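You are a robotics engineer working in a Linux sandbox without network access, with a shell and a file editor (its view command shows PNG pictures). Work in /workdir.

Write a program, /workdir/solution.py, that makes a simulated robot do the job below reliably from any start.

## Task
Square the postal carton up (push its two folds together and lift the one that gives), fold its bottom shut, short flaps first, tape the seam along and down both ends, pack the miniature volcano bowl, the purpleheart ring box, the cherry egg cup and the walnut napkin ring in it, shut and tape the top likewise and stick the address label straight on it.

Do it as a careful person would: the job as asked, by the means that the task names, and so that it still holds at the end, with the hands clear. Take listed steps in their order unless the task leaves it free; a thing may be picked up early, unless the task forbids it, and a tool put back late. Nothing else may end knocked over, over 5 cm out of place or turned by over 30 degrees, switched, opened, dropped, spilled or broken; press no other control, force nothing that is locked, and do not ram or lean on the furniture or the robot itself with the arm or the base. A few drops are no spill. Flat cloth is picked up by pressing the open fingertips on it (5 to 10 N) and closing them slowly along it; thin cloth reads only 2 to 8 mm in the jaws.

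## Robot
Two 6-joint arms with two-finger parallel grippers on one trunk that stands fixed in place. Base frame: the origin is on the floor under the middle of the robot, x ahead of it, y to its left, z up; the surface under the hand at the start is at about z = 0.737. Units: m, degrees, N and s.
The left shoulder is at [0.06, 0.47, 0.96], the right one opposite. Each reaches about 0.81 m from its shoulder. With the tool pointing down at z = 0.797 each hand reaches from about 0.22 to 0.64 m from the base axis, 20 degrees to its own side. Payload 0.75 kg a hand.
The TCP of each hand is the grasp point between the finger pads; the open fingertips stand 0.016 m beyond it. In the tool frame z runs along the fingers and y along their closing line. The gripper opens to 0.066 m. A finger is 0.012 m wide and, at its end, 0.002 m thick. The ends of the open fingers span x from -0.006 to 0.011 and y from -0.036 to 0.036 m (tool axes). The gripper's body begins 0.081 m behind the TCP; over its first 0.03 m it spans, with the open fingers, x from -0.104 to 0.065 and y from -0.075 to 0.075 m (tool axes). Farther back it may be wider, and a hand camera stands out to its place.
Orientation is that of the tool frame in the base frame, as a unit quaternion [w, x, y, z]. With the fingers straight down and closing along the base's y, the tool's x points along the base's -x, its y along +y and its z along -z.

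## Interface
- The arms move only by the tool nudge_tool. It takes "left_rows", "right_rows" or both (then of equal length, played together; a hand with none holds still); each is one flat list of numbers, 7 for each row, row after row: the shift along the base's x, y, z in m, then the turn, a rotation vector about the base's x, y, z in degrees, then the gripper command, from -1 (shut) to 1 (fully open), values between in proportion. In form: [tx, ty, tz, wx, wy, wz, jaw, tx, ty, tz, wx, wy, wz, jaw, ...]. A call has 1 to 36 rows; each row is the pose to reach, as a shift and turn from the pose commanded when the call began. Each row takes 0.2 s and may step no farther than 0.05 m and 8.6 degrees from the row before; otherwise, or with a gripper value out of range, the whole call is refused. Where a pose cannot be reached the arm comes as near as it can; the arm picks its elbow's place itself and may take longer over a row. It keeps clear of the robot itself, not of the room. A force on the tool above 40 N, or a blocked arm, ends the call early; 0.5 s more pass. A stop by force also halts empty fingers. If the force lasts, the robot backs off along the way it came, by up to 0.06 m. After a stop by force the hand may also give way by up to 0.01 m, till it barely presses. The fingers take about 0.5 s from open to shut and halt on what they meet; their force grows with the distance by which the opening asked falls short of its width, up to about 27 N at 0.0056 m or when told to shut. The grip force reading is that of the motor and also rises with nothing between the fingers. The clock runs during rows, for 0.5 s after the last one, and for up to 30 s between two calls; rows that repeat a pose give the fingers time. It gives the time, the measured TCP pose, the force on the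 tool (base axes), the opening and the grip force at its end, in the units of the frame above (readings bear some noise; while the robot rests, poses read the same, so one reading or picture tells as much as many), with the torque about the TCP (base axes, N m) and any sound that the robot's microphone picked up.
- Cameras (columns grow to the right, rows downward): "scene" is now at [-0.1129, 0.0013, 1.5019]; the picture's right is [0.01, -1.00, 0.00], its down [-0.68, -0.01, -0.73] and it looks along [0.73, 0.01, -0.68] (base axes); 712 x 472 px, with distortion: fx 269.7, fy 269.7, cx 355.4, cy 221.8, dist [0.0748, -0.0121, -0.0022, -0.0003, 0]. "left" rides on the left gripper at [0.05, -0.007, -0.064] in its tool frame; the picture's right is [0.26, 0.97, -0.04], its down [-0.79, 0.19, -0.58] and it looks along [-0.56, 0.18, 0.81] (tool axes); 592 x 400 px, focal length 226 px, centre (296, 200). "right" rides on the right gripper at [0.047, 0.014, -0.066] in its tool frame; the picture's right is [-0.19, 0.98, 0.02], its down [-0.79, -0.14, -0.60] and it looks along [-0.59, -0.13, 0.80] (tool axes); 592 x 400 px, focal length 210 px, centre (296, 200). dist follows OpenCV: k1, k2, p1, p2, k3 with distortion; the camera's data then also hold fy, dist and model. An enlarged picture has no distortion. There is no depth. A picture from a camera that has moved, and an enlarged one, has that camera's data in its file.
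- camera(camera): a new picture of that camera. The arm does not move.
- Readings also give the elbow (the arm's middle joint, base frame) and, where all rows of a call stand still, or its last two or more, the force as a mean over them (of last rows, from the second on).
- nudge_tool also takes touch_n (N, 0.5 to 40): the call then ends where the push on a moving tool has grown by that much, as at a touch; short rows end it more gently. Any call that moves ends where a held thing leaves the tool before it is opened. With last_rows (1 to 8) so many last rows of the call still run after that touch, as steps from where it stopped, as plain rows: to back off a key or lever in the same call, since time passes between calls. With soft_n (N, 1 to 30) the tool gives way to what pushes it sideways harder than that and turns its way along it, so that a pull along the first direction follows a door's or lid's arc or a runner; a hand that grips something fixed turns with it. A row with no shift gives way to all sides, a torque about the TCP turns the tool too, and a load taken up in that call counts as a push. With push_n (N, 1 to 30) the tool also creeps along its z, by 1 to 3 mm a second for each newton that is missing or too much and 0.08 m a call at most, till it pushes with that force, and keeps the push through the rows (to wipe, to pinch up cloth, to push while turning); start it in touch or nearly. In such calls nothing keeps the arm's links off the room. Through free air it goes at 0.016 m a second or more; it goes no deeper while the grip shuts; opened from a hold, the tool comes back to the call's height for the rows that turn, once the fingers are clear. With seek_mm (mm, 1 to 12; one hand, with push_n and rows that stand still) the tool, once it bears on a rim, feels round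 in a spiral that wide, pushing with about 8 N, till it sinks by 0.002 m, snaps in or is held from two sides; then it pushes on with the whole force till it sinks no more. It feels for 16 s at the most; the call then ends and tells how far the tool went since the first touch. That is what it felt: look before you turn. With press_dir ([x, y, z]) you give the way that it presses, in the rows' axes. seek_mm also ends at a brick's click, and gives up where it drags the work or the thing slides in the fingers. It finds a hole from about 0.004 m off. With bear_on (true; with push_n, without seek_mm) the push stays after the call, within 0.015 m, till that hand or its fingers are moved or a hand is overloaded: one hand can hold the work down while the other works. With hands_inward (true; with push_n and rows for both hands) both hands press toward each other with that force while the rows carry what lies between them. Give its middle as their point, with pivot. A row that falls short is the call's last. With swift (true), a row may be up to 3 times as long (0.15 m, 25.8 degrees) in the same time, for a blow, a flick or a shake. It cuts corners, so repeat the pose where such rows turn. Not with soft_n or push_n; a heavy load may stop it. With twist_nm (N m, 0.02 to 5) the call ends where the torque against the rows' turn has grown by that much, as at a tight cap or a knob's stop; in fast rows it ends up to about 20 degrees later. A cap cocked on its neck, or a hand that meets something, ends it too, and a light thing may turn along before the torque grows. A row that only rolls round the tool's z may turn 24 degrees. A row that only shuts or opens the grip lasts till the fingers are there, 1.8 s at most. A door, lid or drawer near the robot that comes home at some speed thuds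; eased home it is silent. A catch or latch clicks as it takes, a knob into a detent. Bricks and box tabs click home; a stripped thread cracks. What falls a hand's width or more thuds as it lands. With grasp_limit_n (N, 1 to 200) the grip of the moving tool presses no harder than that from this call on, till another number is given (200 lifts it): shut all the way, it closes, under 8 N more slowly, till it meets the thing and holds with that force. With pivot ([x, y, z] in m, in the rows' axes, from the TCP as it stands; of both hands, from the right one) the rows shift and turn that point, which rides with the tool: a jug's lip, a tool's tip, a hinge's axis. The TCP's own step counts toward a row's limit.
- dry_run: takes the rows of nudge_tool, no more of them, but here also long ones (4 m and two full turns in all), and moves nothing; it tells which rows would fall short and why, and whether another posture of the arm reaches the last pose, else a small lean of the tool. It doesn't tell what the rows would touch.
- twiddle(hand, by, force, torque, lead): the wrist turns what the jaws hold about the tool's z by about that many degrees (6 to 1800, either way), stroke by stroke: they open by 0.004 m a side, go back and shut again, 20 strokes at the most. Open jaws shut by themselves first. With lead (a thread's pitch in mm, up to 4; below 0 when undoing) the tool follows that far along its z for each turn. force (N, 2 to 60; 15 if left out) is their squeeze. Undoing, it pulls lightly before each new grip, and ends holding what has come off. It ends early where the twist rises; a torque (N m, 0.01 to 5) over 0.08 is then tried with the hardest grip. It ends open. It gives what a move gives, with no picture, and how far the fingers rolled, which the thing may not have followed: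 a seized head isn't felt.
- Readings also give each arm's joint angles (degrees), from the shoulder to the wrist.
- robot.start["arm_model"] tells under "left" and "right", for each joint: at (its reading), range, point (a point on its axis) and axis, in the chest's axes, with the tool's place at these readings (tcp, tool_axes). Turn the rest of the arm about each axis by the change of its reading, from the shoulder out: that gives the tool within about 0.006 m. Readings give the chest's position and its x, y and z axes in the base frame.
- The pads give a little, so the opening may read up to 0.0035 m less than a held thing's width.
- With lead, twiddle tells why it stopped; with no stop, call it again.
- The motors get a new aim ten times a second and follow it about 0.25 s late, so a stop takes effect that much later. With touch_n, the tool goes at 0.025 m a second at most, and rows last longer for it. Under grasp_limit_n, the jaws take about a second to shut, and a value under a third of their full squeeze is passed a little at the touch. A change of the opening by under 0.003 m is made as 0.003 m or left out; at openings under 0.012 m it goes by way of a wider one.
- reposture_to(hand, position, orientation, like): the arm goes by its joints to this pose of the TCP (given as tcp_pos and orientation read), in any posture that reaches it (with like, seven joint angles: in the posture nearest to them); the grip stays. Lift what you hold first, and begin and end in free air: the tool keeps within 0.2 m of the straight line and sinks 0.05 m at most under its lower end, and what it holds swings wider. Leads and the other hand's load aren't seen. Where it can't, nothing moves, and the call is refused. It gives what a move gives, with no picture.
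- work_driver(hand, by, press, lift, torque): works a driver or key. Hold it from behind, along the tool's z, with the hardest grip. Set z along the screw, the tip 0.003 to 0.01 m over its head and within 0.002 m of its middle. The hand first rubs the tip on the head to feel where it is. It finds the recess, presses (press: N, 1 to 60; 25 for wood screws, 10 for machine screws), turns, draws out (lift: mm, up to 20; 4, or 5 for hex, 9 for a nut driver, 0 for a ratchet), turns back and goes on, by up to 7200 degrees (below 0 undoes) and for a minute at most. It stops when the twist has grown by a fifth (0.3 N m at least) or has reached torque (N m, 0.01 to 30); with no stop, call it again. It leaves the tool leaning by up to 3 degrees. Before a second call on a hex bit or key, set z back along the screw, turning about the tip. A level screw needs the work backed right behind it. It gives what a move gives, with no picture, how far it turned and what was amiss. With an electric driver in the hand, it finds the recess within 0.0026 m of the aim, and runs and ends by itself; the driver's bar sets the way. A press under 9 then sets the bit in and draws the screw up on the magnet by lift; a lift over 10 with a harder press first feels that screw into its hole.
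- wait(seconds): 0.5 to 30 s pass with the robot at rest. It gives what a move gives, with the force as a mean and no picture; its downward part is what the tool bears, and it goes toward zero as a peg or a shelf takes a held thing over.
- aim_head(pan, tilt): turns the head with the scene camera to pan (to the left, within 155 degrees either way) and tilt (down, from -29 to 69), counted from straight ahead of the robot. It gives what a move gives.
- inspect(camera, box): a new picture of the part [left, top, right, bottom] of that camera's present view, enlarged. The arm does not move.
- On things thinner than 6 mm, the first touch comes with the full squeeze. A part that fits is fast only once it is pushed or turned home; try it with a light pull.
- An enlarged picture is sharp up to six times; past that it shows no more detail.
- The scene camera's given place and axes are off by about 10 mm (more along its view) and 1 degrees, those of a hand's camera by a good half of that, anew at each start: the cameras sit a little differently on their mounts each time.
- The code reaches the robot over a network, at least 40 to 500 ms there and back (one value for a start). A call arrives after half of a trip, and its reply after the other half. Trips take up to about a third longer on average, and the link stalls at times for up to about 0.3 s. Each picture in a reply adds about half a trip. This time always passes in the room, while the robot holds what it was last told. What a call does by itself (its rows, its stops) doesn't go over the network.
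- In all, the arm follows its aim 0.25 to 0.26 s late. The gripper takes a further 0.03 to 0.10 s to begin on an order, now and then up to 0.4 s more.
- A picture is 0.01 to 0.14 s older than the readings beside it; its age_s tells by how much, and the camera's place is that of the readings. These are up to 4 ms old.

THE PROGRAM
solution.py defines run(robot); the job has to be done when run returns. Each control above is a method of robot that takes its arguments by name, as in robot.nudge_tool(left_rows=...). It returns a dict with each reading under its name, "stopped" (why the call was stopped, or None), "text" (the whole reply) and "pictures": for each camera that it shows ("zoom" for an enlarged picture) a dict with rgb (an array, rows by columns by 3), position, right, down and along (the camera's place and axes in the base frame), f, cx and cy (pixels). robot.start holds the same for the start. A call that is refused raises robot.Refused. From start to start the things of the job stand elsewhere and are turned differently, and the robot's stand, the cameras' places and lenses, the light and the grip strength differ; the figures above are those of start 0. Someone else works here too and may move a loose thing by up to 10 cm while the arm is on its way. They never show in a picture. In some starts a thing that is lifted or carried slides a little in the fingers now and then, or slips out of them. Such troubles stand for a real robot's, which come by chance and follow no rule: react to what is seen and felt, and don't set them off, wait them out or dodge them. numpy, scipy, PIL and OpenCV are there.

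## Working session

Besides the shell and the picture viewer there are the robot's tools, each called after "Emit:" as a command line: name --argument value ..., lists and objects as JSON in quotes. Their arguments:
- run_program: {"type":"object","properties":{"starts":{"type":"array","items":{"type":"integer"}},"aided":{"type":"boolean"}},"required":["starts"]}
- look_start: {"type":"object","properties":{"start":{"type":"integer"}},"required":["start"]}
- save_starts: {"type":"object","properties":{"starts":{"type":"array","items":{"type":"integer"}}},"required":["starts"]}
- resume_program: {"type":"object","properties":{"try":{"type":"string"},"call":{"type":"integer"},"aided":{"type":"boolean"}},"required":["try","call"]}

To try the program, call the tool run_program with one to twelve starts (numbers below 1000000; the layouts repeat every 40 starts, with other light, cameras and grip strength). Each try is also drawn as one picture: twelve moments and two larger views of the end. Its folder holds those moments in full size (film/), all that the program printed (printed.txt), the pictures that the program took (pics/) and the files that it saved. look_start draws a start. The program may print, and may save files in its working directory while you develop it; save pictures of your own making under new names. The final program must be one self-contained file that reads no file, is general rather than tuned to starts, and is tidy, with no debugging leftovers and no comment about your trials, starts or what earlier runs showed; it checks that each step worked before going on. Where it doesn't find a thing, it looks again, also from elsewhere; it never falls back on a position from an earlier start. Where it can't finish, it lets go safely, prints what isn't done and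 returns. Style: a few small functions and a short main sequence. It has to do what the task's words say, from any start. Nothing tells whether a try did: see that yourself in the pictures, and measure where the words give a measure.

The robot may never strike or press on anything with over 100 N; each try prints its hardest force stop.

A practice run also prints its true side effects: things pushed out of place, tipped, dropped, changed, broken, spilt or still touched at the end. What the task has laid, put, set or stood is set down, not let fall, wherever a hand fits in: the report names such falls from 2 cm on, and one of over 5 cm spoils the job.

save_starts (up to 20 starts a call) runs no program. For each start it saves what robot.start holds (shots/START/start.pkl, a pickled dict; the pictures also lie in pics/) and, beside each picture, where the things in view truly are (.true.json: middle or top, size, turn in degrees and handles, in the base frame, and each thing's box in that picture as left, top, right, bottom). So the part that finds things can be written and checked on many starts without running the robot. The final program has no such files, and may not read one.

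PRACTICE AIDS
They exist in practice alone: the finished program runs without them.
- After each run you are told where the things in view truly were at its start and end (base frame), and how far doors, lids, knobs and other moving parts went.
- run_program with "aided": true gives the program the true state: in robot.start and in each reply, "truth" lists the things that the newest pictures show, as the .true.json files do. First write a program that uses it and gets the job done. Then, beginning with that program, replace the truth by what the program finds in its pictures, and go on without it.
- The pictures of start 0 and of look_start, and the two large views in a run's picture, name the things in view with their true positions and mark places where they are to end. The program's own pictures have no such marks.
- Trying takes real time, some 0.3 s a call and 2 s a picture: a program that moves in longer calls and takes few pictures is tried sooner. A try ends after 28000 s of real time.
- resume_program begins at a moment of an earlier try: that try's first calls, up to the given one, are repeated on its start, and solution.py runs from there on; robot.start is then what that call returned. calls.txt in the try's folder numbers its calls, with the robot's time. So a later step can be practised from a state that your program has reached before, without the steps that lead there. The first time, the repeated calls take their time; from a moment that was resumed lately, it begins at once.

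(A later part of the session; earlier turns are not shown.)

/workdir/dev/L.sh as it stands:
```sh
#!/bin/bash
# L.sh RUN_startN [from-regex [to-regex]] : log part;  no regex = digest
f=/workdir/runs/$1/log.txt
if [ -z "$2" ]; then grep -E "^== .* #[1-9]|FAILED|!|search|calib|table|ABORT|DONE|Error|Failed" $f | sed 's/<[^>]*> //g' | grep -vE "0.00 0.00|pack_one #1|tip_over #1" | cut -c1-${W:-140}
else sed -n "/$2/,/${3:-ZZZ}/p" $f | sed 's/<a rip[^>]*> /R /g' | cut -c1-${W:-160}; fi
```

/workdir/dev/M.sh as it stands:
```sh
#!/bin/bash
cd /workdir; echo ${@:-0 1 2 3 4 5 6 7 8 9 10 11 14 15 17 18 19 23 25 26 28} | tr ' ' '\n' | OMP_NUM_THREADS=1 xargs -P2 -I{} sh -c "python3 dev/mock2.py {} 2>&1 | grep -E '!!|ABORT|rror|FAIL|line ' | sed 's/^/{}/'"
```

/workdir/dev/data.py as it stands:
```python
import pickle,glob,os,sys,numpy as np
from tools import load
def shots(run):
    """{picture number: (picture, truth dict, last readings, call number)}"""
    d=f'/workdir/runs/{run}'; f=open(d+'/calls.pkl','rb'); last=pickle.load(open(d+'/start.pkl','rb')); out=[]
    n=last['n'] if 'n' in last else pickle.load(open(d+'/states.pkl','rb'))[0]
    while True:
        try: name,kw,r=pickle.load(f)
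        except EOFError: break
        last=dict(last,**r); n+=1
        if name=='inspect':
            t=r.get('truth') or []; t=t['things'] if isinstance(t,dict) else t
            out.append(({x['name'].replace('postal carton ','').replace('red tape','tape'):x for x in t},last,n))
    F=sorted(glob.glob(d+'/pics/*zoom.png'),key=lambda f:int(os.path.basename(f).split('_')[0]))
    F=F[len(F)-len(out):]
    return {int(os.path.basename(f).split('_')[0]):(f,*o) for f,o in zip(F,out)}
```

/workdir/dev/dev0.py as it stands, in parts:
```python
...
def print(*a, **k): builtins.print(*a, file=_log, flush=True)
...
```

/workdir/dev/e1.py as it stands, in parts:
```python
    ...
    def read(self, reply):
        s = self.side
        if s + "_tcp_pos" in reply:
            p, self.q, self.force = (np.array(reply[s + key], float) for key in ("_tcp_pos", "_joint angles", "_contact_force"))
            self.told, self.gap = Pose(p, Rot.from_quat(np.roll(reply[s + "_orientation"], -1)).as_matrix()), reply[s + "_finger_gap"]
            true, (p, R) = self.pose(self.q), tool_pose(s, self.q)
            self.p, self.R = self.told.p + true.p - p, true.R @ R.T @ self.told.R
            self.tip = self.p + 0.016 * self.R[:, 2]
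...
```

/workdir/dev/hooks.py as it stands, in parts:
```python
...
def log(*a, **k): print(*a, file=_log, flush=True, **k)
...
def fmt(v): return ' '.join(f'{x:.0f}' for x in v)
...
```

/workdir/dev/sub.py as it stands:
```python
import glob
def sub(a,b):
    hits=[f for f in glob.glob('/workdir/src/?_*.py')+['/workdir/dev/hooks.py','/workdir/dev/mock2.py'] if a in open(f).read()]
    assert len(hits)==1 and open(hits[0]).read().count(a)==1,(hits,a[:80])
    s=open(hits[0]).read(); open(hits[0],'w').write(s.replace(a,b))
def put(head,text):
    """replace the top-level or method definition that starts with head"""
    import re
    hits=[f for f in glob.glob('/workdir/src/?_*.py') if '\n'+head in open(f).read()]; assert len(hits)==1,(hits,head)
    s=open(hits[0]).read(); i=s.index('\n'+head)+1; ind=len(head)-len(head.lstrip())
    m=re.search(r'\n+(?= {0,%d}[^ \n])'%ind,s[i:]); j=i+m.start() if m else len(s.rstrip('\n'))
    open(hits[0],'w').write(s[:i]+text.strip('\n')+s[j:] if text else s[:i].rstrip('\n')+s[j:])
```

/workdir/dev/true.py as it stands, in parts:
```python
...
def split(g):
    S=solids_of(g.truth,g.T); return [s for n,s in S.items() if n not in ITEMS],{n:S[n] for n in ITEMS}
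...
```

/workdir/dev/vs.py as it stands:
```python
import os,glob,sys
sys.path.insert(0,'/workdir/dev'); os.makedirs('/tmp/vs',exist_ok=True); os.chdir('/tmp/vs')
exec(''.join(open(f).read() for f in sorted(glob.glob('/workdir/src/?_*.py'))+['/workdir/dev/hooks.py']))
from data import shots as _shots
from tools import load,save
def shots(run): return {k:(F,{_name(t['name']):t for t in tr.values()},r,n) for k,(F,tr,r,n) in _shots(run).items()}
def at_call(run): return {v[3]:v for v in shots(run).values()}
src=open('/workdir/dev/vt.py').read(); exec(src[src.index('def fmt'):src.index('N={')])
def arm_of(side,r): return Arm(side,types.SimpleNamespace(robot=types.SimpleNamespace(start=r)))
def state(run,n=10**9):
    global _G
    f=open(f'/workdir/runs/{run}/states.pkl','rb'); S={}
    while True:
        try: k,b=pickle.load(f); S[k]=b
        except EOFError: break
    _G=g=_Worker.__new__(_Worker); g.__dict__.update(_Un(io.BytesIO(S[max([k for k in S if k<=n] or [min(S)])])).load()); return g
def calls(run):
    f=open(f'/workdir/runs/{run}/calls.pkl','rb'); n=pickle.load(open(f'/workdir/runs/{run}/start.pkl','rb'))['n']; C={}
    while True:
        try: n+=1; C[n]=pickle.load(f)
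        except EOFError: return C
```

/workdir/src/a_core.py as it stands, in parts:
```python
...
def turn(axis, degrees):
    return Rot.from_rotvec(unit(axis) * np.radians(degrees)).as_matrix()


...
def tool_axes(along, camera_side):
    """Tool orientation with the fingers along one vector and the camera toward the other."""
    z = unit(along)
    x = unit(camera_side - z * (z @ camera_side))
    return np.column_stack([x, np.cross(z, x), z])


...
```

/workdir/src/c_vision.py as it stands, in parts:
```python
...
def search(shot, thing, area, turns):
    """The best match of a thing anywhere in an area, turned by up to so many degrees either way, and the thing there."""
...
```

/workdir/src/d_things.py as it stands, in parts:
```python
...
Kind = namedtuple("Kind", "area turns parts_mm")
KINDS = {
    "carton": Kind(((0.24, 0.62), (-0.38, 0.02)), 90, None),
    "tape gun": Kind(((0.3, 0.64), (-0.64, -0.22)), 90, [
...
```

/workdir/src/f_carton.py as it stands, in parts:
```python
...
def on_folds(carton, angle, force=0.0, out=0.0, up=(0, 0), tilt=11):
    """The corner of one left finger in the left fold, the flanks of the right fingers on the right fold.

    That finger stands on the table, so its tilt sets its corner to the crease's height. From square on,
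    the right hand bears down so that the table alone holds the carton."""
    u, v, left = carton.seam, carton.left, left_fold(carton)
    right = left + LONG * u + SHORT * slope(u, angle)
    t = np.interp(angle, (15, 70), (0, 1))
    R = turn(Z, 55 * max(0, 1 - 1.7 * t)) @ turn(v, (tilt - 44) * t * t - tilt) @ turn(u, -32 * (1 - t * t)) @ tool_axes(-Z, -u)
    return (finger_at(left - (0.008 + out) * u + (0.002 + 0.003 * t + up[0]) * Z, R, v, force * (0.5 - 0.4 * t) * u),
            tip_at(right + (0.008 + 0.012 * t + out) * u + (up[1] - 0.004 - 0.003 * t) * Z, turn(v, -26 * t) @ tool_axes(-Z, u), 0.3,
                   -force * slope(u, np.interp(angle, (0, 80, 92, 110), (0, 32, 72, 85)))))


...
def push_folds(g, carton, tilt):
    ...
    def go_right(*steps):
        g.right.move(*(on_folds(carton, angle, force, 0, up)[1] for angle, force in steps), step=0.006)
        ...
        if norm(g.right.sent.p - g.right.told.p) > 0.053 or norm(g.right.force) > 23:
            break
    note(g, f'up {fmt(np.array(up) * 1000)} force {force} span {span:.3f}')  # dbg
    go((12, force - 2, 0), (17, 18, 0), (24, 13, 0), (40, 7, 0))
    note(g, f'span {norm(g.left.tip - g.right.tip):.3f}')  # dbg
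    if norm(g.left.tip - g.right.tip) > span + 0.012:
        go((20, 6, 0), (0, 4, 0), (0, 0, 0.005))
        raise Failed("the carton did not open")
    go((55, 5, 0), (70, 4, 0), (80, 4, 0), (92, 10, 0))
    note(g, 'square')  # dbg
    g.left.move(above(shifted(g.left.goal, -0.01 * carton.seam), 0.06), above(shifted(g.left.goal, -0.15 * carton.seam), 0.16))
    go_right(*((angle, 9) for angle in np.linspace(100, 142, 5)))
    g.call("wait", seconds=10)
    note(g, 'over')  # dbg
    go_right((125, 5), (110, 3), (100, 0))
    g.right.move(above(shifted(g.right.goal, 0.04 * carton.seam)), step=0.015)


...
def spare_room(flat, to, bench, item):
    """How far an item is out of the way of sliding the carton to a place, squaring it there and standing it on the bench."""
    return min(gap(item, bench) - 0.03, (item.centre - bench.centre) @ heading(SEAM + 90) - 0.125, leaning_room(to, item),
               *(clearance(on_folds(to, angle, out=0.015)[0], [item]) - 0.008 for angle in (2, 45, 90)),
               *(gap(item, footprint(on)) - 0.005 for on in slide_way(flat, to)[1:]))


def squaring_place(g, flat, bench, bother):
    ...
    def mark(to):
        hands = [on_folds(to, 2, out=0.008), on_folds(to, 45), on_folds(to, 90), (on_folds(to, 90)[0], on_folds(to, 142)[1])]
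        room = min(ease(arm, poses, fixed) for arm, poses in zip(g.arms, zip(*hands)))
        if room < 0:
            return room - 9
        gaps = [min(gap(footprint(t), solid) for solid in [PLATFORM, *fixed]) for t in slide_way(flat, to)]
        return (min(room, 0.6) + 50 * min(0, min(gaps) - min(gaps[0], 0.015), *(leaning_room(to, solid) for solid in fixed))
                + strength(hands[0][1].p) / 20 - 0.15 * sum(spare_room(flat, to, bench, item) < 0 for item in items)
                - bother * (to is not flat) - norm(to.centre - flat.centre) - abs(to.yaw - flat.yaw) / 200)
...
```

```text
truly, at the end (base frame, m): postal carton middle [0.43, -0.027, 0.786], turned -17.0 degrees; miniature volcano bowl middle [0.374, -0.057, 0.751], turned 111.0 degrees; postal carton inside top [0.407, -0.1, 0.742], turned -17.0 degrees; purpleheart ring box middle [0.433, -0.069, 0.759], turned 72.0 degrees; cherry egg cup middle [0.393, -0.119, 0.758], turned 129.0 degrees; walnut napkin ring middle [0.445, -0.149, 0.757], turned 150.0 degrees; address label middle [0.418, -0.071, 0.839], turned -108.0 degrees; jaw screw middle [0.35, 0.343, 0.768], turned 163.0 degrees; dovetail jaw middle [0.36, 0.461, 0.748], turned -6.0 degrees; jaw screw middle [0.394, 0.329, 0.768], turned 163.0 degrees; jaw screw middle [0.438, 0.315, 0.768], turned 163.0 degrees; dovetail jaw middle [0.435, 0.557, 0.748], turned 142.0 degrees; dovetail jaw middle [0.377, 0.606, 0.748], turned 66.0 degrees; screw rack middle [0.438, 0.315, 0.753], turned -107.0 degrees; red hex key middle [0.534, 0.286, 0.791], turned -107.0 degrees; red tape gun middle [0.526, -0.437, 0.763], turned 17.0 degrees
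truly, parts that move: postal carton back bottom flap turns from 90 (shut) to 0 (open) degrees: 0 at the start, -11.4 to 90.5 on the way, 90 at the end; postal carton back wall turns from 90 (shut) to 0 (open) degrees: 178 at the start, 45 to 178 on the way, 91.6 at the end; postal carton front bottom flap turns from 90 (shut) to 0 (open) degrees: 0 at the start, -1.3 to 90.5 on the way, 90 at the end; postal carton left bottom flap turns from 90 (shut) to 0 (open) degrees: 0 at the start, 0 to 156.1 on the way, 89.7 at the end; postal carton left wall turns from 90 (shut) to 0 (open) degrees: 2 at the start, 2 to 97.1 on the way, 88.4 at the end; postal carton left top flap turns from 90 (shut) to 0 (open) degrees: 0 at the start, 0 to 152.8 on the way, 90.2 at the end; postal carton front top flap turns from 90 (shut) to 0 (open) degrees: 0 at the start, -36.8 to 90.4 on the way, 90.3 at the end; postal carton back top flap turns from 90 (shut) to 0 (open) degrees: 0 at the start, -46.9 to 90.3 on the way, 90.2 at the end

start 17: the program ran to its end; ended at 1425 s after 720 calls; force stops 0; side effects: none; picture: runs/091_start17/film.png
truly, at the start (base frame, m): miniature volcano bowl middle [0.431, 0.15, 0.749], turned 29.0 degrees; postal carton inside top [0.411, -0.074, 0.817], turned -92.0 degrees; purpleheart ring box middle [0.341, 0.177, 0.759], turned -123.0 degrees; cherry egg cup middle [0.443, 0.22, 0.759], turned 172.0 degrees; walnut napkin ring middle [0.312, 0.061, 0.755], turned -99.0 degrees; address label middle [0.548, 0.147, 0.814], turned -79.0 degrees; postal carton left bottom flap middle [0.372, -0.042, 0.747], turned to 0.0 degrees (shut 90.0, open 0.0); postal carton front bottom flap middle [0.367, -0.072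, 0.74], turned to 0.0 degrees (shut 90.0, open 0.0); postal carton back bottom flap middle [0.361, -0.222, 0.749], turned to 0.0 degrees (shut 90.0, open 0.0); postal carton left wall middle [0.457, -0.046, 0.747], turned to 2.0 degrees (shut 90.0, open 0.0); postal carton back wall middle [0.45, -0.226, 0.749], turned to 178.0 degrees (shut 90.0, open 0.0); jaw screw middle [0.38, 0.339, 0.772], turned 164.0 degrees; jaw screw middle [0.424, 0.326, 0.772], turned 164.0 degrees; postal carton left top flap middle [0.542, -0.049, 0.747], turned to 0.0 degrees (shut 90.0, open 0.0); jaw screw middle [0.468, 0.313, 0.772], turned 164.0 degrees; postal carton front top flap middle [0.545, -0.079, 0.74], turned to 0.0 degrees (shut 90.0, open 0.0)
truly, at the end (base frame, m): postal carton middle [0.423, -0.055, 0.791], turned -22.0 degrees; miniature volcano bowl middle [0.364, -0.081, 0.757], turned 106.0 degrees; postal carton inside top [0.395, -0.126, 0.746], turned -22.0 degrees; purpleheart ring box middle [0.425, -0.101, 0.765], turned -157.0 degrees; cherry egg cup middle [0.376, -0.148, 0.764], turned -55.0 degrees; walnut napkin ring middle [0.43, -0.176, 0.762], turned 118.0 degrees; address label middle [0.406, -0.099, 0.843], turned -111.0 degrees; dovetail jaw middle [0.373, 0.587, 0.752], turned 28.0 degrees; screw rack middle [0.468, 0.313, 0.757], turned -106.0 degrees; dovetail jaw middle [0.483, 0.587, 0.752], turned 154.0 degrees; red hex key middle [0.564, 0.285, 0.795], turned -106.0 degrees; dovetail jaw middle [0.326, 0.694, 0.752], turned 127.0 degrees; red tape gun middle [0.503, -0.425, 0.767], turned 16.0 degrees; postal carton back top flap middle [0.383, -0.163, 0.842], turned to 90.1 degrees (shut 90.0, open 0.0); postal carton back wall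 middle [0.369, -0.199, 0.791], turned to 91.1 degrees (shut 90.0, open 0.0); postal carton right top flap middle [0.46, -0.153, 0.838], turned to 90.0 degrees (shut 90.0, open 0.0)
truly, parts that move: postal carton left bottom flap turns from 90 (shut) to 0 (open) degrees: 0 at the start, 0 to 157.1 on the way, 89.7 at the end; postal carton front bottom flap turns from 90 (shut) to 0 (open) degrees: 0 at the start, -1.3 to 90.5 on the way, 90 at the end; postal carton back bottom flap turns from 90 (shut) to 0 (open) degrees: 0 at the start, -11.7 to 90.5 on the way, 90 at the end; postal carton left wall turns from 90 (shut) to 0 (open) degrees: 2 at the start, 2 to 135 on the way, 88.9 at the end; postal carton back wall turns from 90 (shut) to 0 (open) degrees: 178 at the start, 45 to 178 on the way, 91.1 at the end; postal carton left top flap turns from 90 (shut) to 0 (open) degrees: 0 at the start, 0 to 153.1 on the way, 90 at the end; postal carton front top flap turns from 90 (shut) to 0 (open) degrees: 0 at the start, -34.2 to 90.3 on the way, 90.3 at the end; postal carton back top flap turns from 90 (shut) to 0 (open) degrees: 0 at the start, -45.6 to 90.3 on the way, 90.1 at the end

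start 18: the program ran to its end; ended at 1473 s after 735 calls; force stops 0; side effects: none; picture: runs/091_start18/film.png
truly, at the start (base frame, m): postal carton middle [0.412, -0.072, 0.746], turned -111.0 degrees; miniature volcano bowl middle [0.454, 0.081, 0.755], turned 130.0 degrees; postal carton inside top [0.37, -0.057, 0.822], turned -111.0 degrees; purpleheart ring box middle [0.403, 0.127, 0.764], turned -103.0 degrees; cherry egg cup middle [0.287, 0.081, 0.763], turned 120.0 degrees; walnut napkin ring middle [0.451, 0.211, 0.761], turned -16.0 degrees; address label middle [0.581, 0.16, 0.819], turned -106.0 degrees; postal carton back bottom flap middle [0.276, -0.181, 0.755], turned to 0.0 degrees (shut 90.0, open 0.0); postal carton back wall middle [0.359, -0.213, 0.755], turned to 178.0 degrees (shut 90.0, open 0.0); postal carton front bottom flap middle [0.329, -0.041, 0.746], turned to 0.0 degrees (shut 90.0, open 0.0); postal carton left bottom flap middle [0.343, -0.014, 0.752], turned to 0.0 degrees (shut 90.0, open 0.0); postal carton left wall middle [0.423, -0.044, 0.752], turned to 2.0 degrees (shut 90.0, open 0.0); jaw screw middle [0.369, 0.294, 0.778], turned -169.0 degrees; postal carton back top flap middle [0.442, -0.244, 0.755], turned to 0.0 degrees (shut 90.0, open 0.0); postal carton front top flap middle [0.495, -0.104, 0.746], turned to 0.0 degrees (shut 90.0, open 0.0); jaw screw middle [0.414, 0.303, 0.778], turned -169.0 degrees
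truly, at the end (base frame, m): postal carton middle [0.428, -0.037, 0.796], turned -18.0 degrees; miniature volcano bowl middle [0.371, -0.066, 0.762], turned 102.0 degrees; postal carton inside top [0.404, -0.11, 0.752], turned -18.0 degrees; purpleheart ring box middle [0.433, -0.078, 0.77], turned -140.0 degrees; cherry egg cup middle [0.384, -0.124, 0.769], turned -95.0 degrees; walnut napkin ring middle [0.448, -0.151, 0.768], turned -129.0 degrees; address label middle [0.418, -0.079, 0.849], turned -106.0 degrees; dovetail jaw middle [0.291, 0.53, 0.757], turned -14.0 degrees; jaw screw middle [0.369, 0.294, 0.778], turned -169.0 degrees; jaw screw middle [0.414, 0.303, 0.778], turned -169.0 degrees; red hex key middle [0.557, 0.332, 0.801], turned -79.0 degrees; screw rack middle [0.459, 0.312, 0.762], turned -79.0 degrees; dovetail jaw middle [0.448, 0.609, 0.757], turned 44.0 degrees; dovetail jaw middle [0.363, 0.666, 0.757], turned 77.0 degrees; red tape gun middle [0.489, -0.448, 0.773], turned 8.0 degrees; postal carton back top flap middle [0.395, -0.147, 0.847], turned to 90.2 degrees (shut 90.0, open 0.0)
truly, parts that move: postal carton back bottom flap turns from 90 (shut) to 0 (open) degrees: 0 at the start, -9 to 90.5 on the way, 90 at the end; postal carton back wall turns from 90 (shut) to 0 (open) degrees: 178 at the start, 45 to 178 on the way, 91.5 at the end; postal carton front bottom flap turns from 90 (shut) to 0 (open) degrees: 0 at the start, -1.4 to 90.5 on the way, 90 at the end; postal carton left bottom flap turns from 90 (shut) to 0 (open) degrees: 0 at the start, 0 to 154 on the way, 89.7 at the end; postal carton left wall turns from 90 (shut) to 0 (open) degrees: 2 at the start, 2 to 135 on the way, 88.5 at the end; postal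 carton back top flap turns from 90 (shut) to 0 (open) degrees: 0 at the start, -42.7 to 90.3 on the way, 90.2 at the end; postal carton front top flap turns from 90 (shut) to 0 (open) degrees: 0 at the start, -36.2 to 90.3 on the way, 90.3 at the end; postal carton left top flap turns from 90 (shut) to 0 (open) degrees: 0 at the start, 0 to 152.2 on the way, 90 at the end

start 19: the program ran to its end; ended at 1550 s after 703 calls; force stops 0; side effects: none; picture: runs/091_start19/film.png
truly, at the start (base frame, m): postal carton middle [0.342, -0.149, 0.735], turned -85.0 degrees; miniature volcano bowl middle [0.485, 0.081, 0.744], turned -26.0 degrees; postal carton inside top [0.297, -0.152, 0.812], turned -85.0 degrees; purpleheart ring box middle [0.366, 0.071, 0.756], turned -64.0 degrees; cherry egg cup middle [0.294, 0.213, 0.754], turned 171.0 degrees; walnut napkin ring middle [0.43, 0.027, 0.749], turned 172.0 degrees; address label middle [0.578, 0.01, 0.809], turned -115.0 degrees; jaw screw middle [0.377, 0.201, 0.767], turned -168.0 degrees; postal carton back wall middle [0.355, -0.298, 0.744], turned to 178.0 degrees (shut 90.0, open 0.0); postal carton back bottom flap middle [0.267, -0.306, 0.744], turned to 0.0 degrees (shut 90.0, open 0.0); red hex key middle [0.564, 0.242, 0.79], turned -78.0 degrees; postal carton back top flap middle [0.444, -0.29, 0.744], turned to 0.0 degrees (shut 90.0, open 0.0); screw rack middle [0.466, 0.221, 0.752], turned -78.0 degrees; postal carton left wall middle [0.339, -0.118, 0.742], turned to 2.0 degrees (shut 90.0, open 0.0); postal carton front bottom flap middle [0.253, -0.156, 0.735], turned to 0.0 degrees (shut 90.0, open 0.0); postal carton front top flap middle [0.43, -0.141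, 0.735], turned to 0.0 degrees (shut 90.0, open 0.0)
truly, at the end (base frame, m): postal carton middle [0.426, -0.025, 0.786], turned -17.0 degrees; miniature volcano bowl middle [0.367, -0.057, 0.751], turned 102.0 degrees; postal carton inside top [0.404, -0.099, 0.741], turned -17.0 degrees; purpleheart ring box middle [0.431, -0.072, 0.761], turned -100.0 degrees; cherry egg cup middle [0.39, -0.118, 0.758], turned -52.0 degrees; walnut napkin ring middle [0.444, -0.147, 0.756], turned 29.0 degrees; address label middle [0.414, -0.072, 0.838], turned -105.0 degrees; dovetail jaw middle [0.33, 0.5, 0.747], turned 87.0 degrees; dovetail jaw middle [0.361, 0.381, 0.747], turned 26.0 degrees; dovetail jaw middle [0.456, 0.497, 0.747], turned 69.0 degrees; jaw screw middle [0.377, 0.201, 0.767], turned -168.0 degrees; red tape gun middle [0.457, -0.512, 0.762], turned 27.0 degrees; dovetail jaw middle [0.544, 0.487, 0.747], turned 34.0 degrees; red hex key middle [0.564, 0.242, 0.79], turned -78.0 degrees; screw rack middle [0.466, 0.221, 0.752], turned -78.0 degrees; postal carton back top flap middle [0.397, -0.137, 0.836], turned to 90.2 degrees (shut 90.0, open 0.0)
truly, parts that move: postal carton back wall turns from 90 (shut) to 0 (open) degrees: 178 at the start, 45 to 178 on the way, 91.6 at the end; postal carton back bottom flap turns from 90 (shut) to 0 (open) degrees: 0 at the start, -15.2 to 90.4 on the way, 90 at the end; postal carton back top flap turns from 90 (shut) to 0 (open) degrees: 0 at the start, -43.8 to 90.3 on the way, 90.2 at the end; postal carton left wall turns from 90 (shut) to 0 (open) degrees: 2 at the start, 2 to 135 on the way, 88.4 at the end; postal carton front bottom flap turns from 90 (shut) to 0 (open) degrees: 0 at the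 start, -1.4 to 90.5 on the way, 90 at the end; postal carton front top flap turns from 90 (shut) to 0 (open) degrees: 0 at the start, -36.8 to 90.3 on the way, 90.3 at the end; postal carton left top flap turns from 90 (shut) to 0 (open) degrees: 0 at the start, 0 to 151.9 on the way, 90 at the end; postal carton left bottom flap turns from 90 (shut) to 0 (open) degrees: 0 at the start, 0 to 155.9 on the way, 89.7 at the end

start 20: the program ran to its end; ended at 1231 s after 661 calls; force stops 0; side effects: none; picture: runs/091_start20/film.png
truly, at the start (base frame, m): miniature volcano bowl middle [0.309, 0.111, 0.757], turned -73.0 degrees; postal carton inside top [0.462, -0.137, 0.825], turned -101.0 degrees; purpleheart ring box middle [0.318, 0.002, 0.766], turned -163.0 degrees; cherry egg cup middle [0.415, 0.145, 0.769], turned 6.0 degrees; walnut napkin ring middle [0.43, 0.06, 0.763], turned 46.0 degrees; address label middle [0.584, 0.055, 0.822], turned -90.0 degrees; jaw screw middle [0.352, 0.215, 0.781], turned -167.0 degrees; jaw screw middle [0.397, 0.226, 0.781], turned -167.0 degrees; jaw screw middle [0.441, 0.236, 0.781], turned -167.0 degrees; screw rack middle [0.441, 0.236, 0.765], turned -77.0 degrees; postal carton back bottom flap middle [0.39, -0.276, 0.758], turned to 0.0 degrees (shut 90.0, open 0.0); jaw screw middle [0.486, 0.247, 0.781], turned -167.0 degrees; red hex key middle [0.539, 0.259, 0.804], turned -77.0 degrees; postal carton front bottom flap middle [0.419, -0.128, 0.749], turned to 0.0 degrees (shut 90.0, open 0.0); postal carton back wall middle [0.477, -0.292, 0.758], turned to 178.0 degrees (shut 90.0, open 0.0); postal carton left bottom flap middle [0.428, -0.1, 0.755], turned to 0.0 degrees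 (shut 90.0, open 0.0)
truly, at the end (base frame, m): postal carton middle [0.429, -0.02, 0.799], turned -16.0 degrees; miniature volcano bowl middle [0.374, -0.051, 0.765], turned -77.0 degrees; postal carton inside top [0.408, -0.094, 0.755], turned -16.0 degrees; purpleheart ring box middle [0.433, -0.062, 0.772], turned -171.0 degrees; cherry egg cup middle [0.393, -0.115, 0.772], turned 175.0 degrees; walnut napkin ring middle [0.451, -0.143, 0.77], turned -58.0 degrees; address label middle [0.419, -0.065, 0.852], turned -105.0 degrees; dovetail jaw middle [0.412, 0.394, 0.76], turned -41.0 degrees; dovetail jaw middle [0.364, 0.593, 0.76], turned 98.0 degrees; jaw screw middle [0.352, 0.215, 0.781], turned -167.0 degrees; jaw screw middle [0.397, 0.226, 0.781], turned -167.0 degrees; jaw screw middle [0.441, 0.236, 0.781], turned -167.0 degrees; red hex key middle [0.539, 0.259, 0.804], turned -77.0 degrees; red tape gun middle [0.489, -0.503, 0.776], turned 32.0 degrees; dovetail jaw middle [0.492, 0.593, 0.76], turned 124.0 degrees; jaw screw middle [0.486, 0.247, 0.781], turned -167.0 degrees
truly, parts that move: postal carton back bottom flap turns from 90 (shut) to 0 (open) degrees: 0 at the start, -9.1 to 90.5 on the way, 90 at the end; postal carton front bottom flap turns from 90 (shut) to 0 (open) degrees: 0 at the start, -1.3 to 90.5 on the way, 90 at the end; postal carton back wall turns from 90 (shut) to 0 (open) degrees: 178 at the start, 45 to 178 on the way, 91.4 at the end; postal carton left bottom flap turns from 90 (shut) to 0 (open) degrees: 0 at the start, 0 to 154.3 on the way, 89.7 at the end; postal carton left wall turns from 90 (shut) to 0 (open) degrees: 2 at the start, 2 to 135 on the way, 88.6 at the end; postal carton left top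 flap turns from 90 (shut) to 0 (open) degrees: 0 at the start, 0 to 152.1 on the way, 90 at the end; postal carton front top flap turns from 90 (shut) to 0 (open) degrees: 0 at the start, -38.9 to 90.3 on the way, 90.3 at the end; postal carton right bottom flap turns from 90 (shut) to 0 (open) degrees: -0 at the start, -0 to 153.4 on the way, 89.7 at the end

start 21: the program ran to its end; ended at 1173 s after 534 calls; force stops 0; side effects: none; picture: runs/091_start21/film.png
truly, at the start (base frame, m): miniature volcano bowl middle [0.426, 0.099, 0.757], turned -28.0 degrees; postal carton inside top [0.433, -0.088, 0.824], turned -108.0 degrees; purpleheart ring box middle [0.46, 0.173, 0.765], turned 175.0 degrees; cherry egg cup middle [0.355, 0.101, 0.766], turned 122.0 degrees; walnut napkin ring middle [0.495, 0.107, 0.762], turned -97.0 degrees; address label middle [0.614, 0.147, 0.821], turned -106.0 degrees; jaw screw middle [0.414, 0.252, 0.78], turned -152.0 degrees; jaw screw middle [0.454, 0.273, 0.78], turned -152.0 degrees; postal carton left bottom flap middle [0.405, -0.047, 0.754], turned to 0.0 degrees (shut 90.0, open 0.0); postal carton front bottom flap middle [0.391, -0.074, 0.748], turned to 0.0 degrees (shut 90.0, open 0.0); jaw screw middle [0.495, 0.294, 0.78], turned -152.0 degrees; postal carton back bottom flap middle [0.345, -0.216, 0.757], turned to 0.0 degrees (shut 90.0, open 0.0); screw rack middle [0.495, 0.294, 0.764], turned -62.0 degrees; postal carton left wall middle [0.485, -0.073, 0.754], turned to 2.0 degrees (shut 90.0, open 0.0); jaw screw middle [0.536, 0.316, 0.78], turned -152.0 degrees; postal carton back wall middle [0.429, -0.244, 0.757], turned to 178.0 degrees (shut 90.0, open 0.0)
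truly, at the end (base frame, m): postal carton middle [0.424, -0.048, 0.798], turned -22.0 degrees; miniature volcano bowl middle [0.351, 0.27, 0.757], turned -87.0 degrees; postal carton inside top [0.396, -0.119, 0.754], turned -22.0 degrees; purpleheart ring box middle [0.499, 0.27, 0.765], turned 162.0 degrees; cherry egg cup middle [0.319, 0.287, 0.766], turned -178.0 degrees; walnut napkin ring middle [0.544, 0.267, 0.762], turned -108.0 degrees; address label middle [0.614, 0.147, 0.821], turned -106.0 degrees; dovetail jaw middle [0.41, 0.517, 0.759], turned 5.0 degrees; dovetail jaw middle [0.331, 0.588, 0.759], turned 99.0 degrees; postal carton back top flap middle [0.368, -0.207, 0.884], turned to -23.4 degrees (shut 90.0, open 0.0); red hex key middle [0.583, 0.345, 0.803], turned -76.0 degrees; screw rack middle [0.486, 0.321, 0.764], turned -76.0 degrees; red tape gun middle [0.462, -0.45, 0.775], turned -15.0 degrees; dovetail jaw middle [0.45, 0.64, 0.759], turned 102.0 degrees; postal carton right top flap middle [0.498, -0.159, 0.883], turned to 1.3 degrees (shut 90.0, open 0.0); postal carton back wall middle [0.374, -0.193, 0.798], turned to 92.6 degrees (shut 90.0, open 0.0)
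truly, parts that move: postal carton left bottom flap turns from 90 (shut) to 0 (open) degrees: 0 at the start, 0 to 154.9 on the way, 92.1 at the end; postal carton front bottom flap turns from 90 (shut) to 0 (open) degrees: 0 at the start, -1.3 to 90.5 on the way, 90.3 at the end; postal carton back bottom flap turns from 90 (shut) to 0 (open) degrees: 0 at the start, -6.5 to 90.6 on the way, 90.3 at the end; postal carton left wall turns from 90 (shut) to 0 (open) degrees: 2 at the start, 2 to 135 on the way, 87.4 at the end; postal carton back wall turns from 90 (shut) to 0 (open) degrees: 178 at the start, 45 to 178 on the way, 92.6 at the end; postal carton left top flap turns from 90 (shut) to 0 (open) degrees: 0 at the start, 0 to 0.6 on the way, 0.1 at the end; postal carton front top flap turns from 90 (shut) to 0 (open) degrees: 0 at the start, -34.7 to 10.8 on the way, -17.3 at the end; postal carton back top flap turns from 90 (shut) to 0 (open) degrees: 0 at the start, -44.1 to 4.6 on the way, -23.4 at the end
```

```bash
cd /workdir; W=170 dev/L.sh 091_start41 "== 0 square_up #0" "== 0 square_up #3" | grep -vE "search (egg|nap|ring|volc)|grip:|put:"; echo; W=170 dev/L.sh 091_start21 "== 0 square_up #0" "== 1 " | grep -vE "search (egg|nap|ring|volc)|grip:|put:"; echo;  W=170 dev/L.sh 091_start54 "== 0 square_up #0" "== 1 " | grep -vE "search (egg|nap|ring|volc)|grip:|put:"
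```

```text
== 0 square_up #0 call 129 t 189 cpu 20
  place 497 -137 -70 -> 360 -120 -90 bench 400 -125 742
  shift ring box left 324 156 742 -> 450 180 742 -20 -77 -66 -64 -61 -61 -57 -57 -56 -54 -53 -52 -50 ease 100 69 -1.00
  shift napkin ring left 423 110 742 -> 350 280 742 60 -97 -97 -91 -90 -90 -88 -88 -86 -85 -80 -77 -57 ease 100 79 -1.00
  slide 2 -26 -97 0
  165 carton 0.53 496 -137 -70 2 -0 0 -0 -0 | e -3 0 yaw -71 tilt 0 a 2 
  170 carton 0.52 371 -129 -86 2 -0 -0 0 -0 | e ? yaw -87 tilt 0 a -1 
  place 371 -129 -86 -> 360 -120 -86 bench 400 -125 742
  slide -4 -25 -97 0
  172 carton 0.46 371 -129 -86 2 -0 0 0 -0 | e -2 -0 yaw -87 tilt 0 a 2 
  177 carton 0.54 364 -120 -86 2 0 0 -0 -0 | e ? yaw -86 tilt 0 a -1 
  place 364 -120 -86 -> 364 -120 -86 bench 400 -125 742
  179 carton 0.51 364 -120 -86 2 0 -0 -0 -0 | e -2 -0 yaw -86 tilt 0 a 2 
  197 up -4 1 force 27 span 0.346: 359 -38 744 yaw -85 tilt 0 a 7  | l 4 -0 6 F -4 22 6 g 66 | r 1 10 1 F 4 -21 -2 g 43
  199 span 0.347: 355 -41 745 yaw -85 tilt 0 a 37  | l -0 -1 4 F -5 7 5 g 66 | r -1 6 -0 F 0 -5 -2 g 43
  201 square: 356 -38 748 yaw -84 tilt 2 a 87  | l 1 3 5 F -6 12 14 g 66 | r 1 2 7 F -3 -7 19 g 43
  205 over: 345 180 744 yaw -85 tilt 0 a 44 tl3 | l -4 2 -2 F 3 -2 -2 g 66 | r 3 -11 -1 F -8 -20 14 g 44
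  search carton 0.21 0.57
  211 carton 0.27 346 -75 -90 4 -0 -0 -0 0 | e ? yaw -85 tilt 0 a 42 
== 0 square_up #1 call 211 t 343 cpu 49
  place 346 -75 -90 -> 360 -120 -90 bench 400 -125 742
  slide -4 -25 -97 0
  search carton 0.19 0.27
  216 carton 0.22 346 -332 -91 1 -0 0 -0 0 | e ? yaw -85 tilt 0 a 39 
  217 FAILED the carton was moved @1062: 345 180 744 yaw -85 tilt 0 a 39 
  225 carton 0.26 346 -80 -90 4 -0 -0 -0 0 | e ? yaw -85 tilt 0 a 39 
== 0 square_up #2 call 225 t 382 cpu 54
  place 346 -80 -90 -> 360 -120 -90 bench 400 -125 742
  slide -4 -25 -97 0
  227 carton 0.25 346 -84 -90 5 -0 -0 -0 0 | e -4 -204 yaw -85 tilt 0 a 37 
  232 carton 0.19 354 -144 -91 1 0 0 0 -0 | e ? yaw -86 tilt 0 a -1 
  place 354 -144 -91 -> 360 -120 -90 bench 400 -125 742
  slide -4 -25 -97 0
  search carton 0.17 0.26
  237 carton 0.22 351 -293 -89 -2 0 0 0 -0 | e ? yaw -86 tilt 0 a -1 
  238 FAILED the carton was moved @1062: 362 145 744 yaw -86 tilt 0 a -1 
  246 carton 0.20 347 -143 -89 1 0 0 0 -0 | e ? yaw -86 tilt 0 a -1 
== 0 square_up #3 call 246 t 421 cpu 62

== 0 square_up #0 call 125 t 238 cpu 20
  place 452 -174 -108 -> 380 -180 -90 bench 400 -125 749
  shift egg cup left 356 98 749 -> 320 180 749 20 -34 -33 -33 -32 -31 -31 -30 -29 -28 -28 -27 -26 ease 100 100 -1.00
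  slide 43 -25 -87 0
  145 carton 0.38 452 -174 -108 2 -0 0 0 -0 | e -1 -1 yaw -108 tilt 0 a 2 
  150 carton 0.40 384 -171 -92 2 -0 0 -0 -0 | e ? yaw -92 tilt 0 a -1 
  place 384 -171 -92 -> 384 -171 -92 bench 400 -125 749
  shift volcano bowl left 428 96 749 -> 400 170 749 60 -142 -127 -126 -121 -118 -91 ease 81 70 -1.00
  156 volcano bowl 0.41 428 96 -32 | e 2 -3 yaw -28
  171 carton 0.38 383 -171 -92 2 -0 0 -0 0 | e 0 -2 yaw -92 tilt 0 a 2 
  190 up -4 -1 force 27 span 0.347: 388 -87 748 yaw -92 tilt 0 a 8  | l 2 0 3 F -5 22 5 g 66 | r 0 10 0 F -0 -21 -1 g 43
  192 span 0.350: 387 -88 751 yaw -92 tilt 1 a 33  | l 2 1 2 F -7 9 5 g 65 | r -1 4 -3 F 0 -6 -2 g 43
  194 square: 388 -87 751 yaw -92 tilt 2 a 88  | l 5 3 3 F 0 5 2 g 65 | r 1 3 8 F -4 -7 22 g 43
  198 over: 414 151 748 yaw -96 tilt 0 a 38  | l 1 3 -0 F 3 -1 -3 g 66 | r -0 -5 -14 F -6 -10 2 g 43
  search carton 0.17 0.41
  204 carton 0.20 398 -100 -89 -1 0 -0 -0 0 | e ? yaw -96 tilt 0 a -1 
== 0 square_up #1 call 204 t 440 cpu 43
  place 398 -100 -89 -> 400 -160 -89 bench 400 -125 749
  slide -4 -25 -97 0
  206 carton 0.16 398 -104 -89 -1 0 -0 -0 0
  211 carton 0.16 415 -127 -95 1 0 0 -0 0 | e ? yaw -95 tilt 0 a -1 
  place 415 -127 -95 -> 420 -180 -95 bench 400 -125 749
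  slide 4 -50 -87 0
  213 carton 0.15 415 -126 -95 1 0 0 -0 -0 | e -2 -148 yaw -95 tilt 0 a 10 
  search carton 0.14 0.20
  220 carton 0.27 442 -33 -94 1 0 0 -0 -0 | e ? yaw -94 tilt 0 a -1 
  place 442 -33 -94 -> 420 -180 -94 bench 400 -125 749
  223 napkin ring 0.49 333 292 -3 | e -211 25 yaw -108
  slide 48 -13 -87 0
  225 carton 0.23 443 -33 -94 1 0 0 -0 -0 | e 14 -1 yaw -94 tilt 0 a 9 
  230 carton 0.25 422 -188 -95 1 -0 0 0 -0 | e ? yaw -95 tilt 0 a -1 
  232 carton 0.24 421 -188 -95 1 -0 0 0 -0 | e 11 -4 yaw -95 tilt 0 a 9 
  251 up -7 2 force 27 span 0.351: 422 -100 748 yaw -96 tilt 0 a 16  | l 9 4 5 F -4 23 5 g 66 | r 2 12 2 F -2 -23 4 g 43
  !! limit 252 left 0 sing 65 43 70 0 32 30 86 -43 n_code:88/square_up:1064/push_folds:1000
  253 span 0.341: 417 -104 748 yaw -95 tilt 0 a 44  | l 5 2 4 F -2 4 5 g 65 | r -1 14 -1 F -3 -3 -2 g 43
  255 square: 418 -106 751 yaw -95 tilt 2 a 91  | l 8 1 5 F 3 -2 0 g 65 | r -2 4 -1 F -5 -5 12 g 43
  259 over: 422 -88 748 yaw -96 tilt 0 a 135  | l 2 3 -1 F 5 -2 -3 g 66 | r 0 -2 -2 F -6 -9 10 g 43
  263 carton 0.42 423 -85 -95 92 -0 0 -0 0 | e ? yaw -95 tilt 0 a -1 
== 1 stand #0 call 263 t 608 cpu 61

== 0 square_up #0 call 130 t 227 cpu 20
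  place 428 -151 -85 -> 400 -180 -85 bench 400 -125 736
  shift ring box left 290 103 736 -> 280 260 736 0 -35 -33 -32 -31 -30 -30 -29 -29 -28 -28 -27 -26 ease 100 100 -1.00
  shift egg cup left 359 92 736 -> 290 140 736 0 -48 -47 -47 -46 -46 -45 -45 -45 -43 -42 -37 -27 ease 100 86 -1.00
  slide 2 -26 -97 0
  168 carton 0.41 428 -151 -85 2 -0 -0 0 0 | e -2 3 yaw -85 tilt 0 a 2 
  173 carton 0.46 404 -181 -87 3 0 0 0 0 | e ? yaw -87 tilt 0 a -1 
  place 404 -181 -87 -> 404 -181 -87 bench 400 -125 736
  175 carton 0.44 404 -181 -87 3 0 0 -0 0 | e -2 3 yaw -87 tilt 0 a 2 
  194 up -9 0 force 25 span 0.347: 402 -103 736 yaw -87 tilt 0 a 6  | l 7 -1 8 F -6 24 8 g 66 | r 3 6 -1 F 3 -23 -2 g 43
  196 span 0.348: 398 -106 737 yaw -86 tilt 0 a 38  | l 3 -2 7 F -8 13 9 g 65 | r 1 3 -1 F -1 -7 -1 g 43
  198 square: 400 -103 740 yaw -86 tilt 2 a 90  | l 6 1 8 F -3 9 8 g 66 | r 2 4 9 F -4 -6 22 g 43
  202 over: 408 -98 736 yaw -87 tilt 0 a 135  | l -1 -1 -2 F 4 -3 -2 g 66 | r 8 -7 8 F -3 -9 21 g 43
  206 carton 0.44 407 -90 -87 92 0 -0 0 0 | e ? yaw -87 tilt 0 a -1 
== 1 stand #0 call 206 t 410 cpu 33
```

```bash
cd /workdir/dev && cat > t17.py <<'E'
from vs import *
import re
for d in sorted(glob.glob('/workdir/runs/08[89]_start*')+glob.glob('/workdir/runs/091_start*')):
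    run=d.split('/')[-1]; L=open(d+'/log.txt').read(); m=re.search(r'(\d+) square: (.*)',L)
    if not m: continue
    n=int(m[1]); C=calls(run); R=[C[k][2] for k in range(n-1,n+4) if C[k][0]!='inspect']
    p0=np.array(R[0]['right_tcp_pos']); o=re.search(r'over: (\S+) (\S+)',L); s=m[2].split()
    print(run[:3],run[9:],re.search(r'tilt.* a \d+',m[2])[0], 'slid',int(o[2])-int(s[1]) if o else '?','L',fmt(R[0]['left_contact_force']),*[f"| {r['clock']-R[0]['clock']:.0f}s {fmt((r['right_tcp_pos']-p0)*1000)} F {fmt(r['right_contact_force'])}" for r in R[:3]])
E
OMP_NUM_THREADS=1 python t17.py
```

```text
088 10 tilt 2 a 90 slid 1 L 2 0 -2 | 0s 0 0 0 F -4 -4 20 | 3s -0 1 -0 F -2 -4 20 | 9s 3 104 -50 F -7 -13 27
088 15 tilt 2 a 90 slid -3 L 1 2 3 | 0s 0 0 0 F -3 -6 20 | 2s -0 2 -0 F -1 -6 19 | 8s -19 96 -47 F -6 -17 28
088 25 tilt 2 a 90 slid -5 L -5 14 15 | 0s 0 0 0 F -2 -6 18 | 3s -0 1 -0 F -2 -6 18 | 8s -13 98 -45 F -6 -16 26
088 26 tilt 2 a 90 slid -6 L 1 2 3 | 0s 0 0 0 F -2 -5 18 | 3s 0 1 -0 F -2 -4 19 | 8s 8 100 -48 F -9 -17 31
088 4 tilt 2 a 92 slid 9 L -2 3 4 | 0s 0 0 0 F -4 -4 18 | 3s -1 1 -1 F -2 -3 18 | 9s -3 102 -56 F -6 -13 22
088 6 tilt 2 a 88 slid 19 L -4 7 8 | 0s 0 0 0 F -4 -6 23 | 3s 0 2 0 F -4 -6 22 | 8s 13 108 -71 F -6 -9 8
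088 7 tilt 2 a 92 slid -2 L 3 -2 -1 | 0s 0 0 0 F -4 -5 18 | 3s -0 2 -0 F -3 -4 18 | 9s -0 98 -50 F -9 -16 27
088 8 tilt 2 a 90 slid -3 L -0 2 2 | 0s 0 0 0 F -4 -6 20 | 3s -0 2 -0 F -3 -5 21 | 8s -3 100 -49 F -7 -15 28
089 10 tilt 2 a 90 slid -8 L 0 2 -0 | 0s 0 0 0 F -5 -6 21 | 3s 0 2 -1 F -3 -3 20 | 9s 4 98 -45 F -9 -17 34
089 11 tilt 2 a 87 slid -8 L -0 4 0 | 0s 0 0 0 F -2 -7 20 | 3s -0 1 0 F -0 -6 20 | 8s 8 103 -48 F -6 -17 27
089 12 tilt 2 a 88 slid 1 L 3 0 1 | 0s 0 0 0 F -4 -7 20 | 3s 0 1 -0 F -4 -6 21 | 8s 1 103 -52 F -6 -14 25
089 16 tilt 2 a 86 slid 20 L -1 4 0 | 0s 0 0 0 F -5 -8 23 | 2s -0 2 -0 F -3 -5 22 | 8s -2 112 -71 F -5 -10 8
089 2 tilt 2 a 88 slid 5 L -5 10 14 | 0s 0 0 0 F -3 -7 18 | 3s -0 1 -0 F -2 -6 19 | 8s -8 103 -57 F -5 -13 17
089 26 tilt 2 a 84 slid ? L 1 3 2 | 0s 0 0 0 F -8 -9 30 | 3s 0 2 0 F -5 -9 29 | 8s 8 100 -42 F 1 3 3
089 28 tilt 2 a 88 slid 4 L -3 7 10 | 0s 0 0 0 F -2 -7 16 | 3s -1 2 0 F -2 -7 17 | 9s -20 104 -56 F -1 -8 20
089 7 tilt 2 a 90 slid -1 L -2 6 5 | 0s 0 0 0 F -3 -4 19 | 3s -0 1 -0 F -3 -4 17 | 9s -1 100 -52 F -8 -15 25
091 17 tilt 2 a 89 slid 24 L -3 12 16 | 0s 0 0 0 F -3 -7 20 | 3s -1 1 0 F -3 -6 21 | 9s -15 106 -71 F -6 -10 7
091 18 tilt 2 a 88 slid -6 L 1 2 3 | 0s 0 0 0 F -5 -6 21 | 3s 0 1 0 F -4 -6 22 | 9s 14 102 -50 F -8 -16 27
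091 19 tilt 2 a 92 slid 2 L -1 3 4 | 0s 0 0 0 F -3 -5 18 | 4s -0 1 -0 F -3 -5 19 | 9s 1 99 -48 F -7 -15 29
091 20 tilt 2 a 90 slid 17 L -1 6 7 | 0s 0 0 0 F -5 -6 20 | 3s 0 1 0 F -4 -6 21 | 8s 5 106 -64 F -6 -9 13
091 21 tilt 2 a 88 slid 238 L 0 5 2 | 0s 0 0 0 F -4 -7 22 | 4s 0 1 0 F -4 -6 22 | 10s 3 104 -79 F -7 -11 4
091 40 tilt 2 a 88 slid 19 L 4 1 1 | 0s 0 0 0 F -4 -6 20 | 2s -0 1 0 F -3 -6 20 | 8s 7 107 -66 F -7 -10 11
091 41 tilt 2 a 87 slid 218 L -6 12 14 | 0s 0 0 0 F -3 -7 19 | 3s -0 1 -0 F -2 -7 19 | 8s -4 99 -64 F -12 -23 15
091 43 tilt 2 a 90 slid 29 L -0 3 6 | 0s 0 0 0 F -6 -5 20 | 3s -0 1 0 F -4 -5 21 | 8s -8 105 -72 F -5 -6 2
091 45 tilt 2 a 88 slid -2 L -1 6 8 | 0s 0 0 0 F -3 -6 19 | 3s -1 1 0 F -2 -6 20 | 9s -8 103 -49 F -6 -16 24
091 49 tilt 2 a 88 slid -5 L -0 9 2 | 0s 0 0 0 F -4 -6 23 | 3s -0 1 -0 F -2 -5 24 | 8s 6 100 -51 F -8 -19 30
091 53 tilt 2 a 88 slid -4 L -5 14 15 | 0s 0 0 0 F -3 -7 17 | 3s -1 3 0 F -3 -6 17 | 9s -14 103 -48 F -6 -15 24
091 54 tilt 2 a 90 slid 5 L -3 9 8 | 0s 0 0 0 F -4 -6 22 | 3s -1 2 0 F -3 -6 21 | 9s -1 102 -59 F -7 -14 22
```

```bash
cd /workdir/dev && grep -h "over:" ../runs/088_start6/log.txt ../runs/089_start16/log.txt ../runs/091_start{17,43,40,20}/log.txt | cut -c1-130; cat > ed.py <<'E'
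from sub import *
sub('''    R = turn(Z, 55 * max(0, 1 - 1.7 * t)) @ turn(v, (tilt - 44) * t * t - tilt) @ turn(u, -32 * (1 - t * t)) @ tool_axes(-Z, -u)
''','''    tilt += (44 - tilt) * t * t + np.interp(angle, (90, 102), (0, 7))
    R = turn(Z, 55 * max(0, 1 - 1.7 * t)) @ turn(v, -tilt) @ turn(u, -32 * (1 - t * t)) @ tool_axes(-Z, -u)
''')
sub('''(80, 4, 0), (92, 10, 0))''','''(80, 4, 0), (92, 10, 0), (102, 11, 0))''')
sub('''-0.01 * carton.seam), 0.06)''','''-0.025 * carton.seam), 0.06)''')
sub('''    go_right(*((angle, 9) for angle in np.linspace(100, 142, 5)))''','''    go_right((110, 11), (120, 10), (131, 9), (142, 7.5))''')
sub('for angle in (2, 45, 90)),','for angle in (2, 45, 102)),')
sub('''on_folds(to, 45), on_folds(to, 90), (on_folds(to, 90)[0], on_folds(to, 142)[1])]''','''on_folds(to, 45), on_folds(to, 90), on_folds(to, 142)]''')
sub('"carton": Kind(((0.24, 0.62), (-0.38, 0.02))','"carton": Kind(((0.24, 0.62), (-0.38, 0.14))')
E
python ed.py; cd ..; dev/M.sh $(seq 0 29) 2>&1 | tail -40
```

```text
  225 over: 391 -99 744 yaw -96 tilt 0 a 135  | l 3 2 -0 F 5 -3 -2 g 66 | r -0 -3 -7 F -4 -6 7 g 43
  189 over: 369 -96 750 yaw -88 tilt 0 a 135  | l 1 0 2 F 3 -4 -2 g 66 | r 2 -3 -4 F -4 -7 7 g 43
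  183 over: 354 -34 740 yaw -81 tilt 0 a 135  | l -2 2 -1 F 3 -2 -1 g 66 | r 0 -2 -5 F -4 -10 6 g 43
  253 over: 382 -110 744 yaw -90 tilt 0 a 135  | l 1 4 -4 F 3 -4 -2 g 66 | r -4 -1 -10 F -5 -6 2 g 43
  201 over: 416 -81 739 yaw -93 tilt 0 a 135  | l 2 0 -1 F 4 -3 -2 g 66 | r 2 -4 -1 F -6 -9 11 g 43
  181 over: 383 -132 749 yaw -90 tilt 0 a 135  | l -1 2 -3 F 4 -3 -2 g 66 | r 3 -4 -1 F -4 -7 12 g 43
5  !! near right tape gun 3 square_up:1065/push_folds:987
5  !! near right tape gun 2 are_up:1065/push_folds:992/feel_down:364
5  !! near right tape gun 1 are_up:1065/push_folds:992/feel_down:364
5  !! near right tape gun 1 square_up:1065/push_folds:994
10  !! near right carton 3 pack_one:911/put_in:892/pick:801
15  !! near left napkin ring 3 60/make_room:1051/shift_item:858/put:817
15  !! near left napkin ring 3 60/make_room:1051/shift_item:858/put:820
15  !! near left label feeder -3 tip_over:1199/carry_box:1167
15  !! near left screw rack 0 tip_over:1199/carry_box:1169
15  !! near left screw rack 3 pack_one:915/shift_item:857/pick:802
26  !! near left label feeder -6 0/make_room:1051/shift_item:857/pick:802
28  !! near left label feeder 3 pack_one:915/shift_item:857/pick:801
28  !! near left label feeder -3 pack_one:915/shift_item:857/pick:802
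28  !! near left label feeder -3 pack_one:915/shift_item:857/pick:806
28  !! near left label feeder -3 pack_one:915/shift_item:857/pick:809
```

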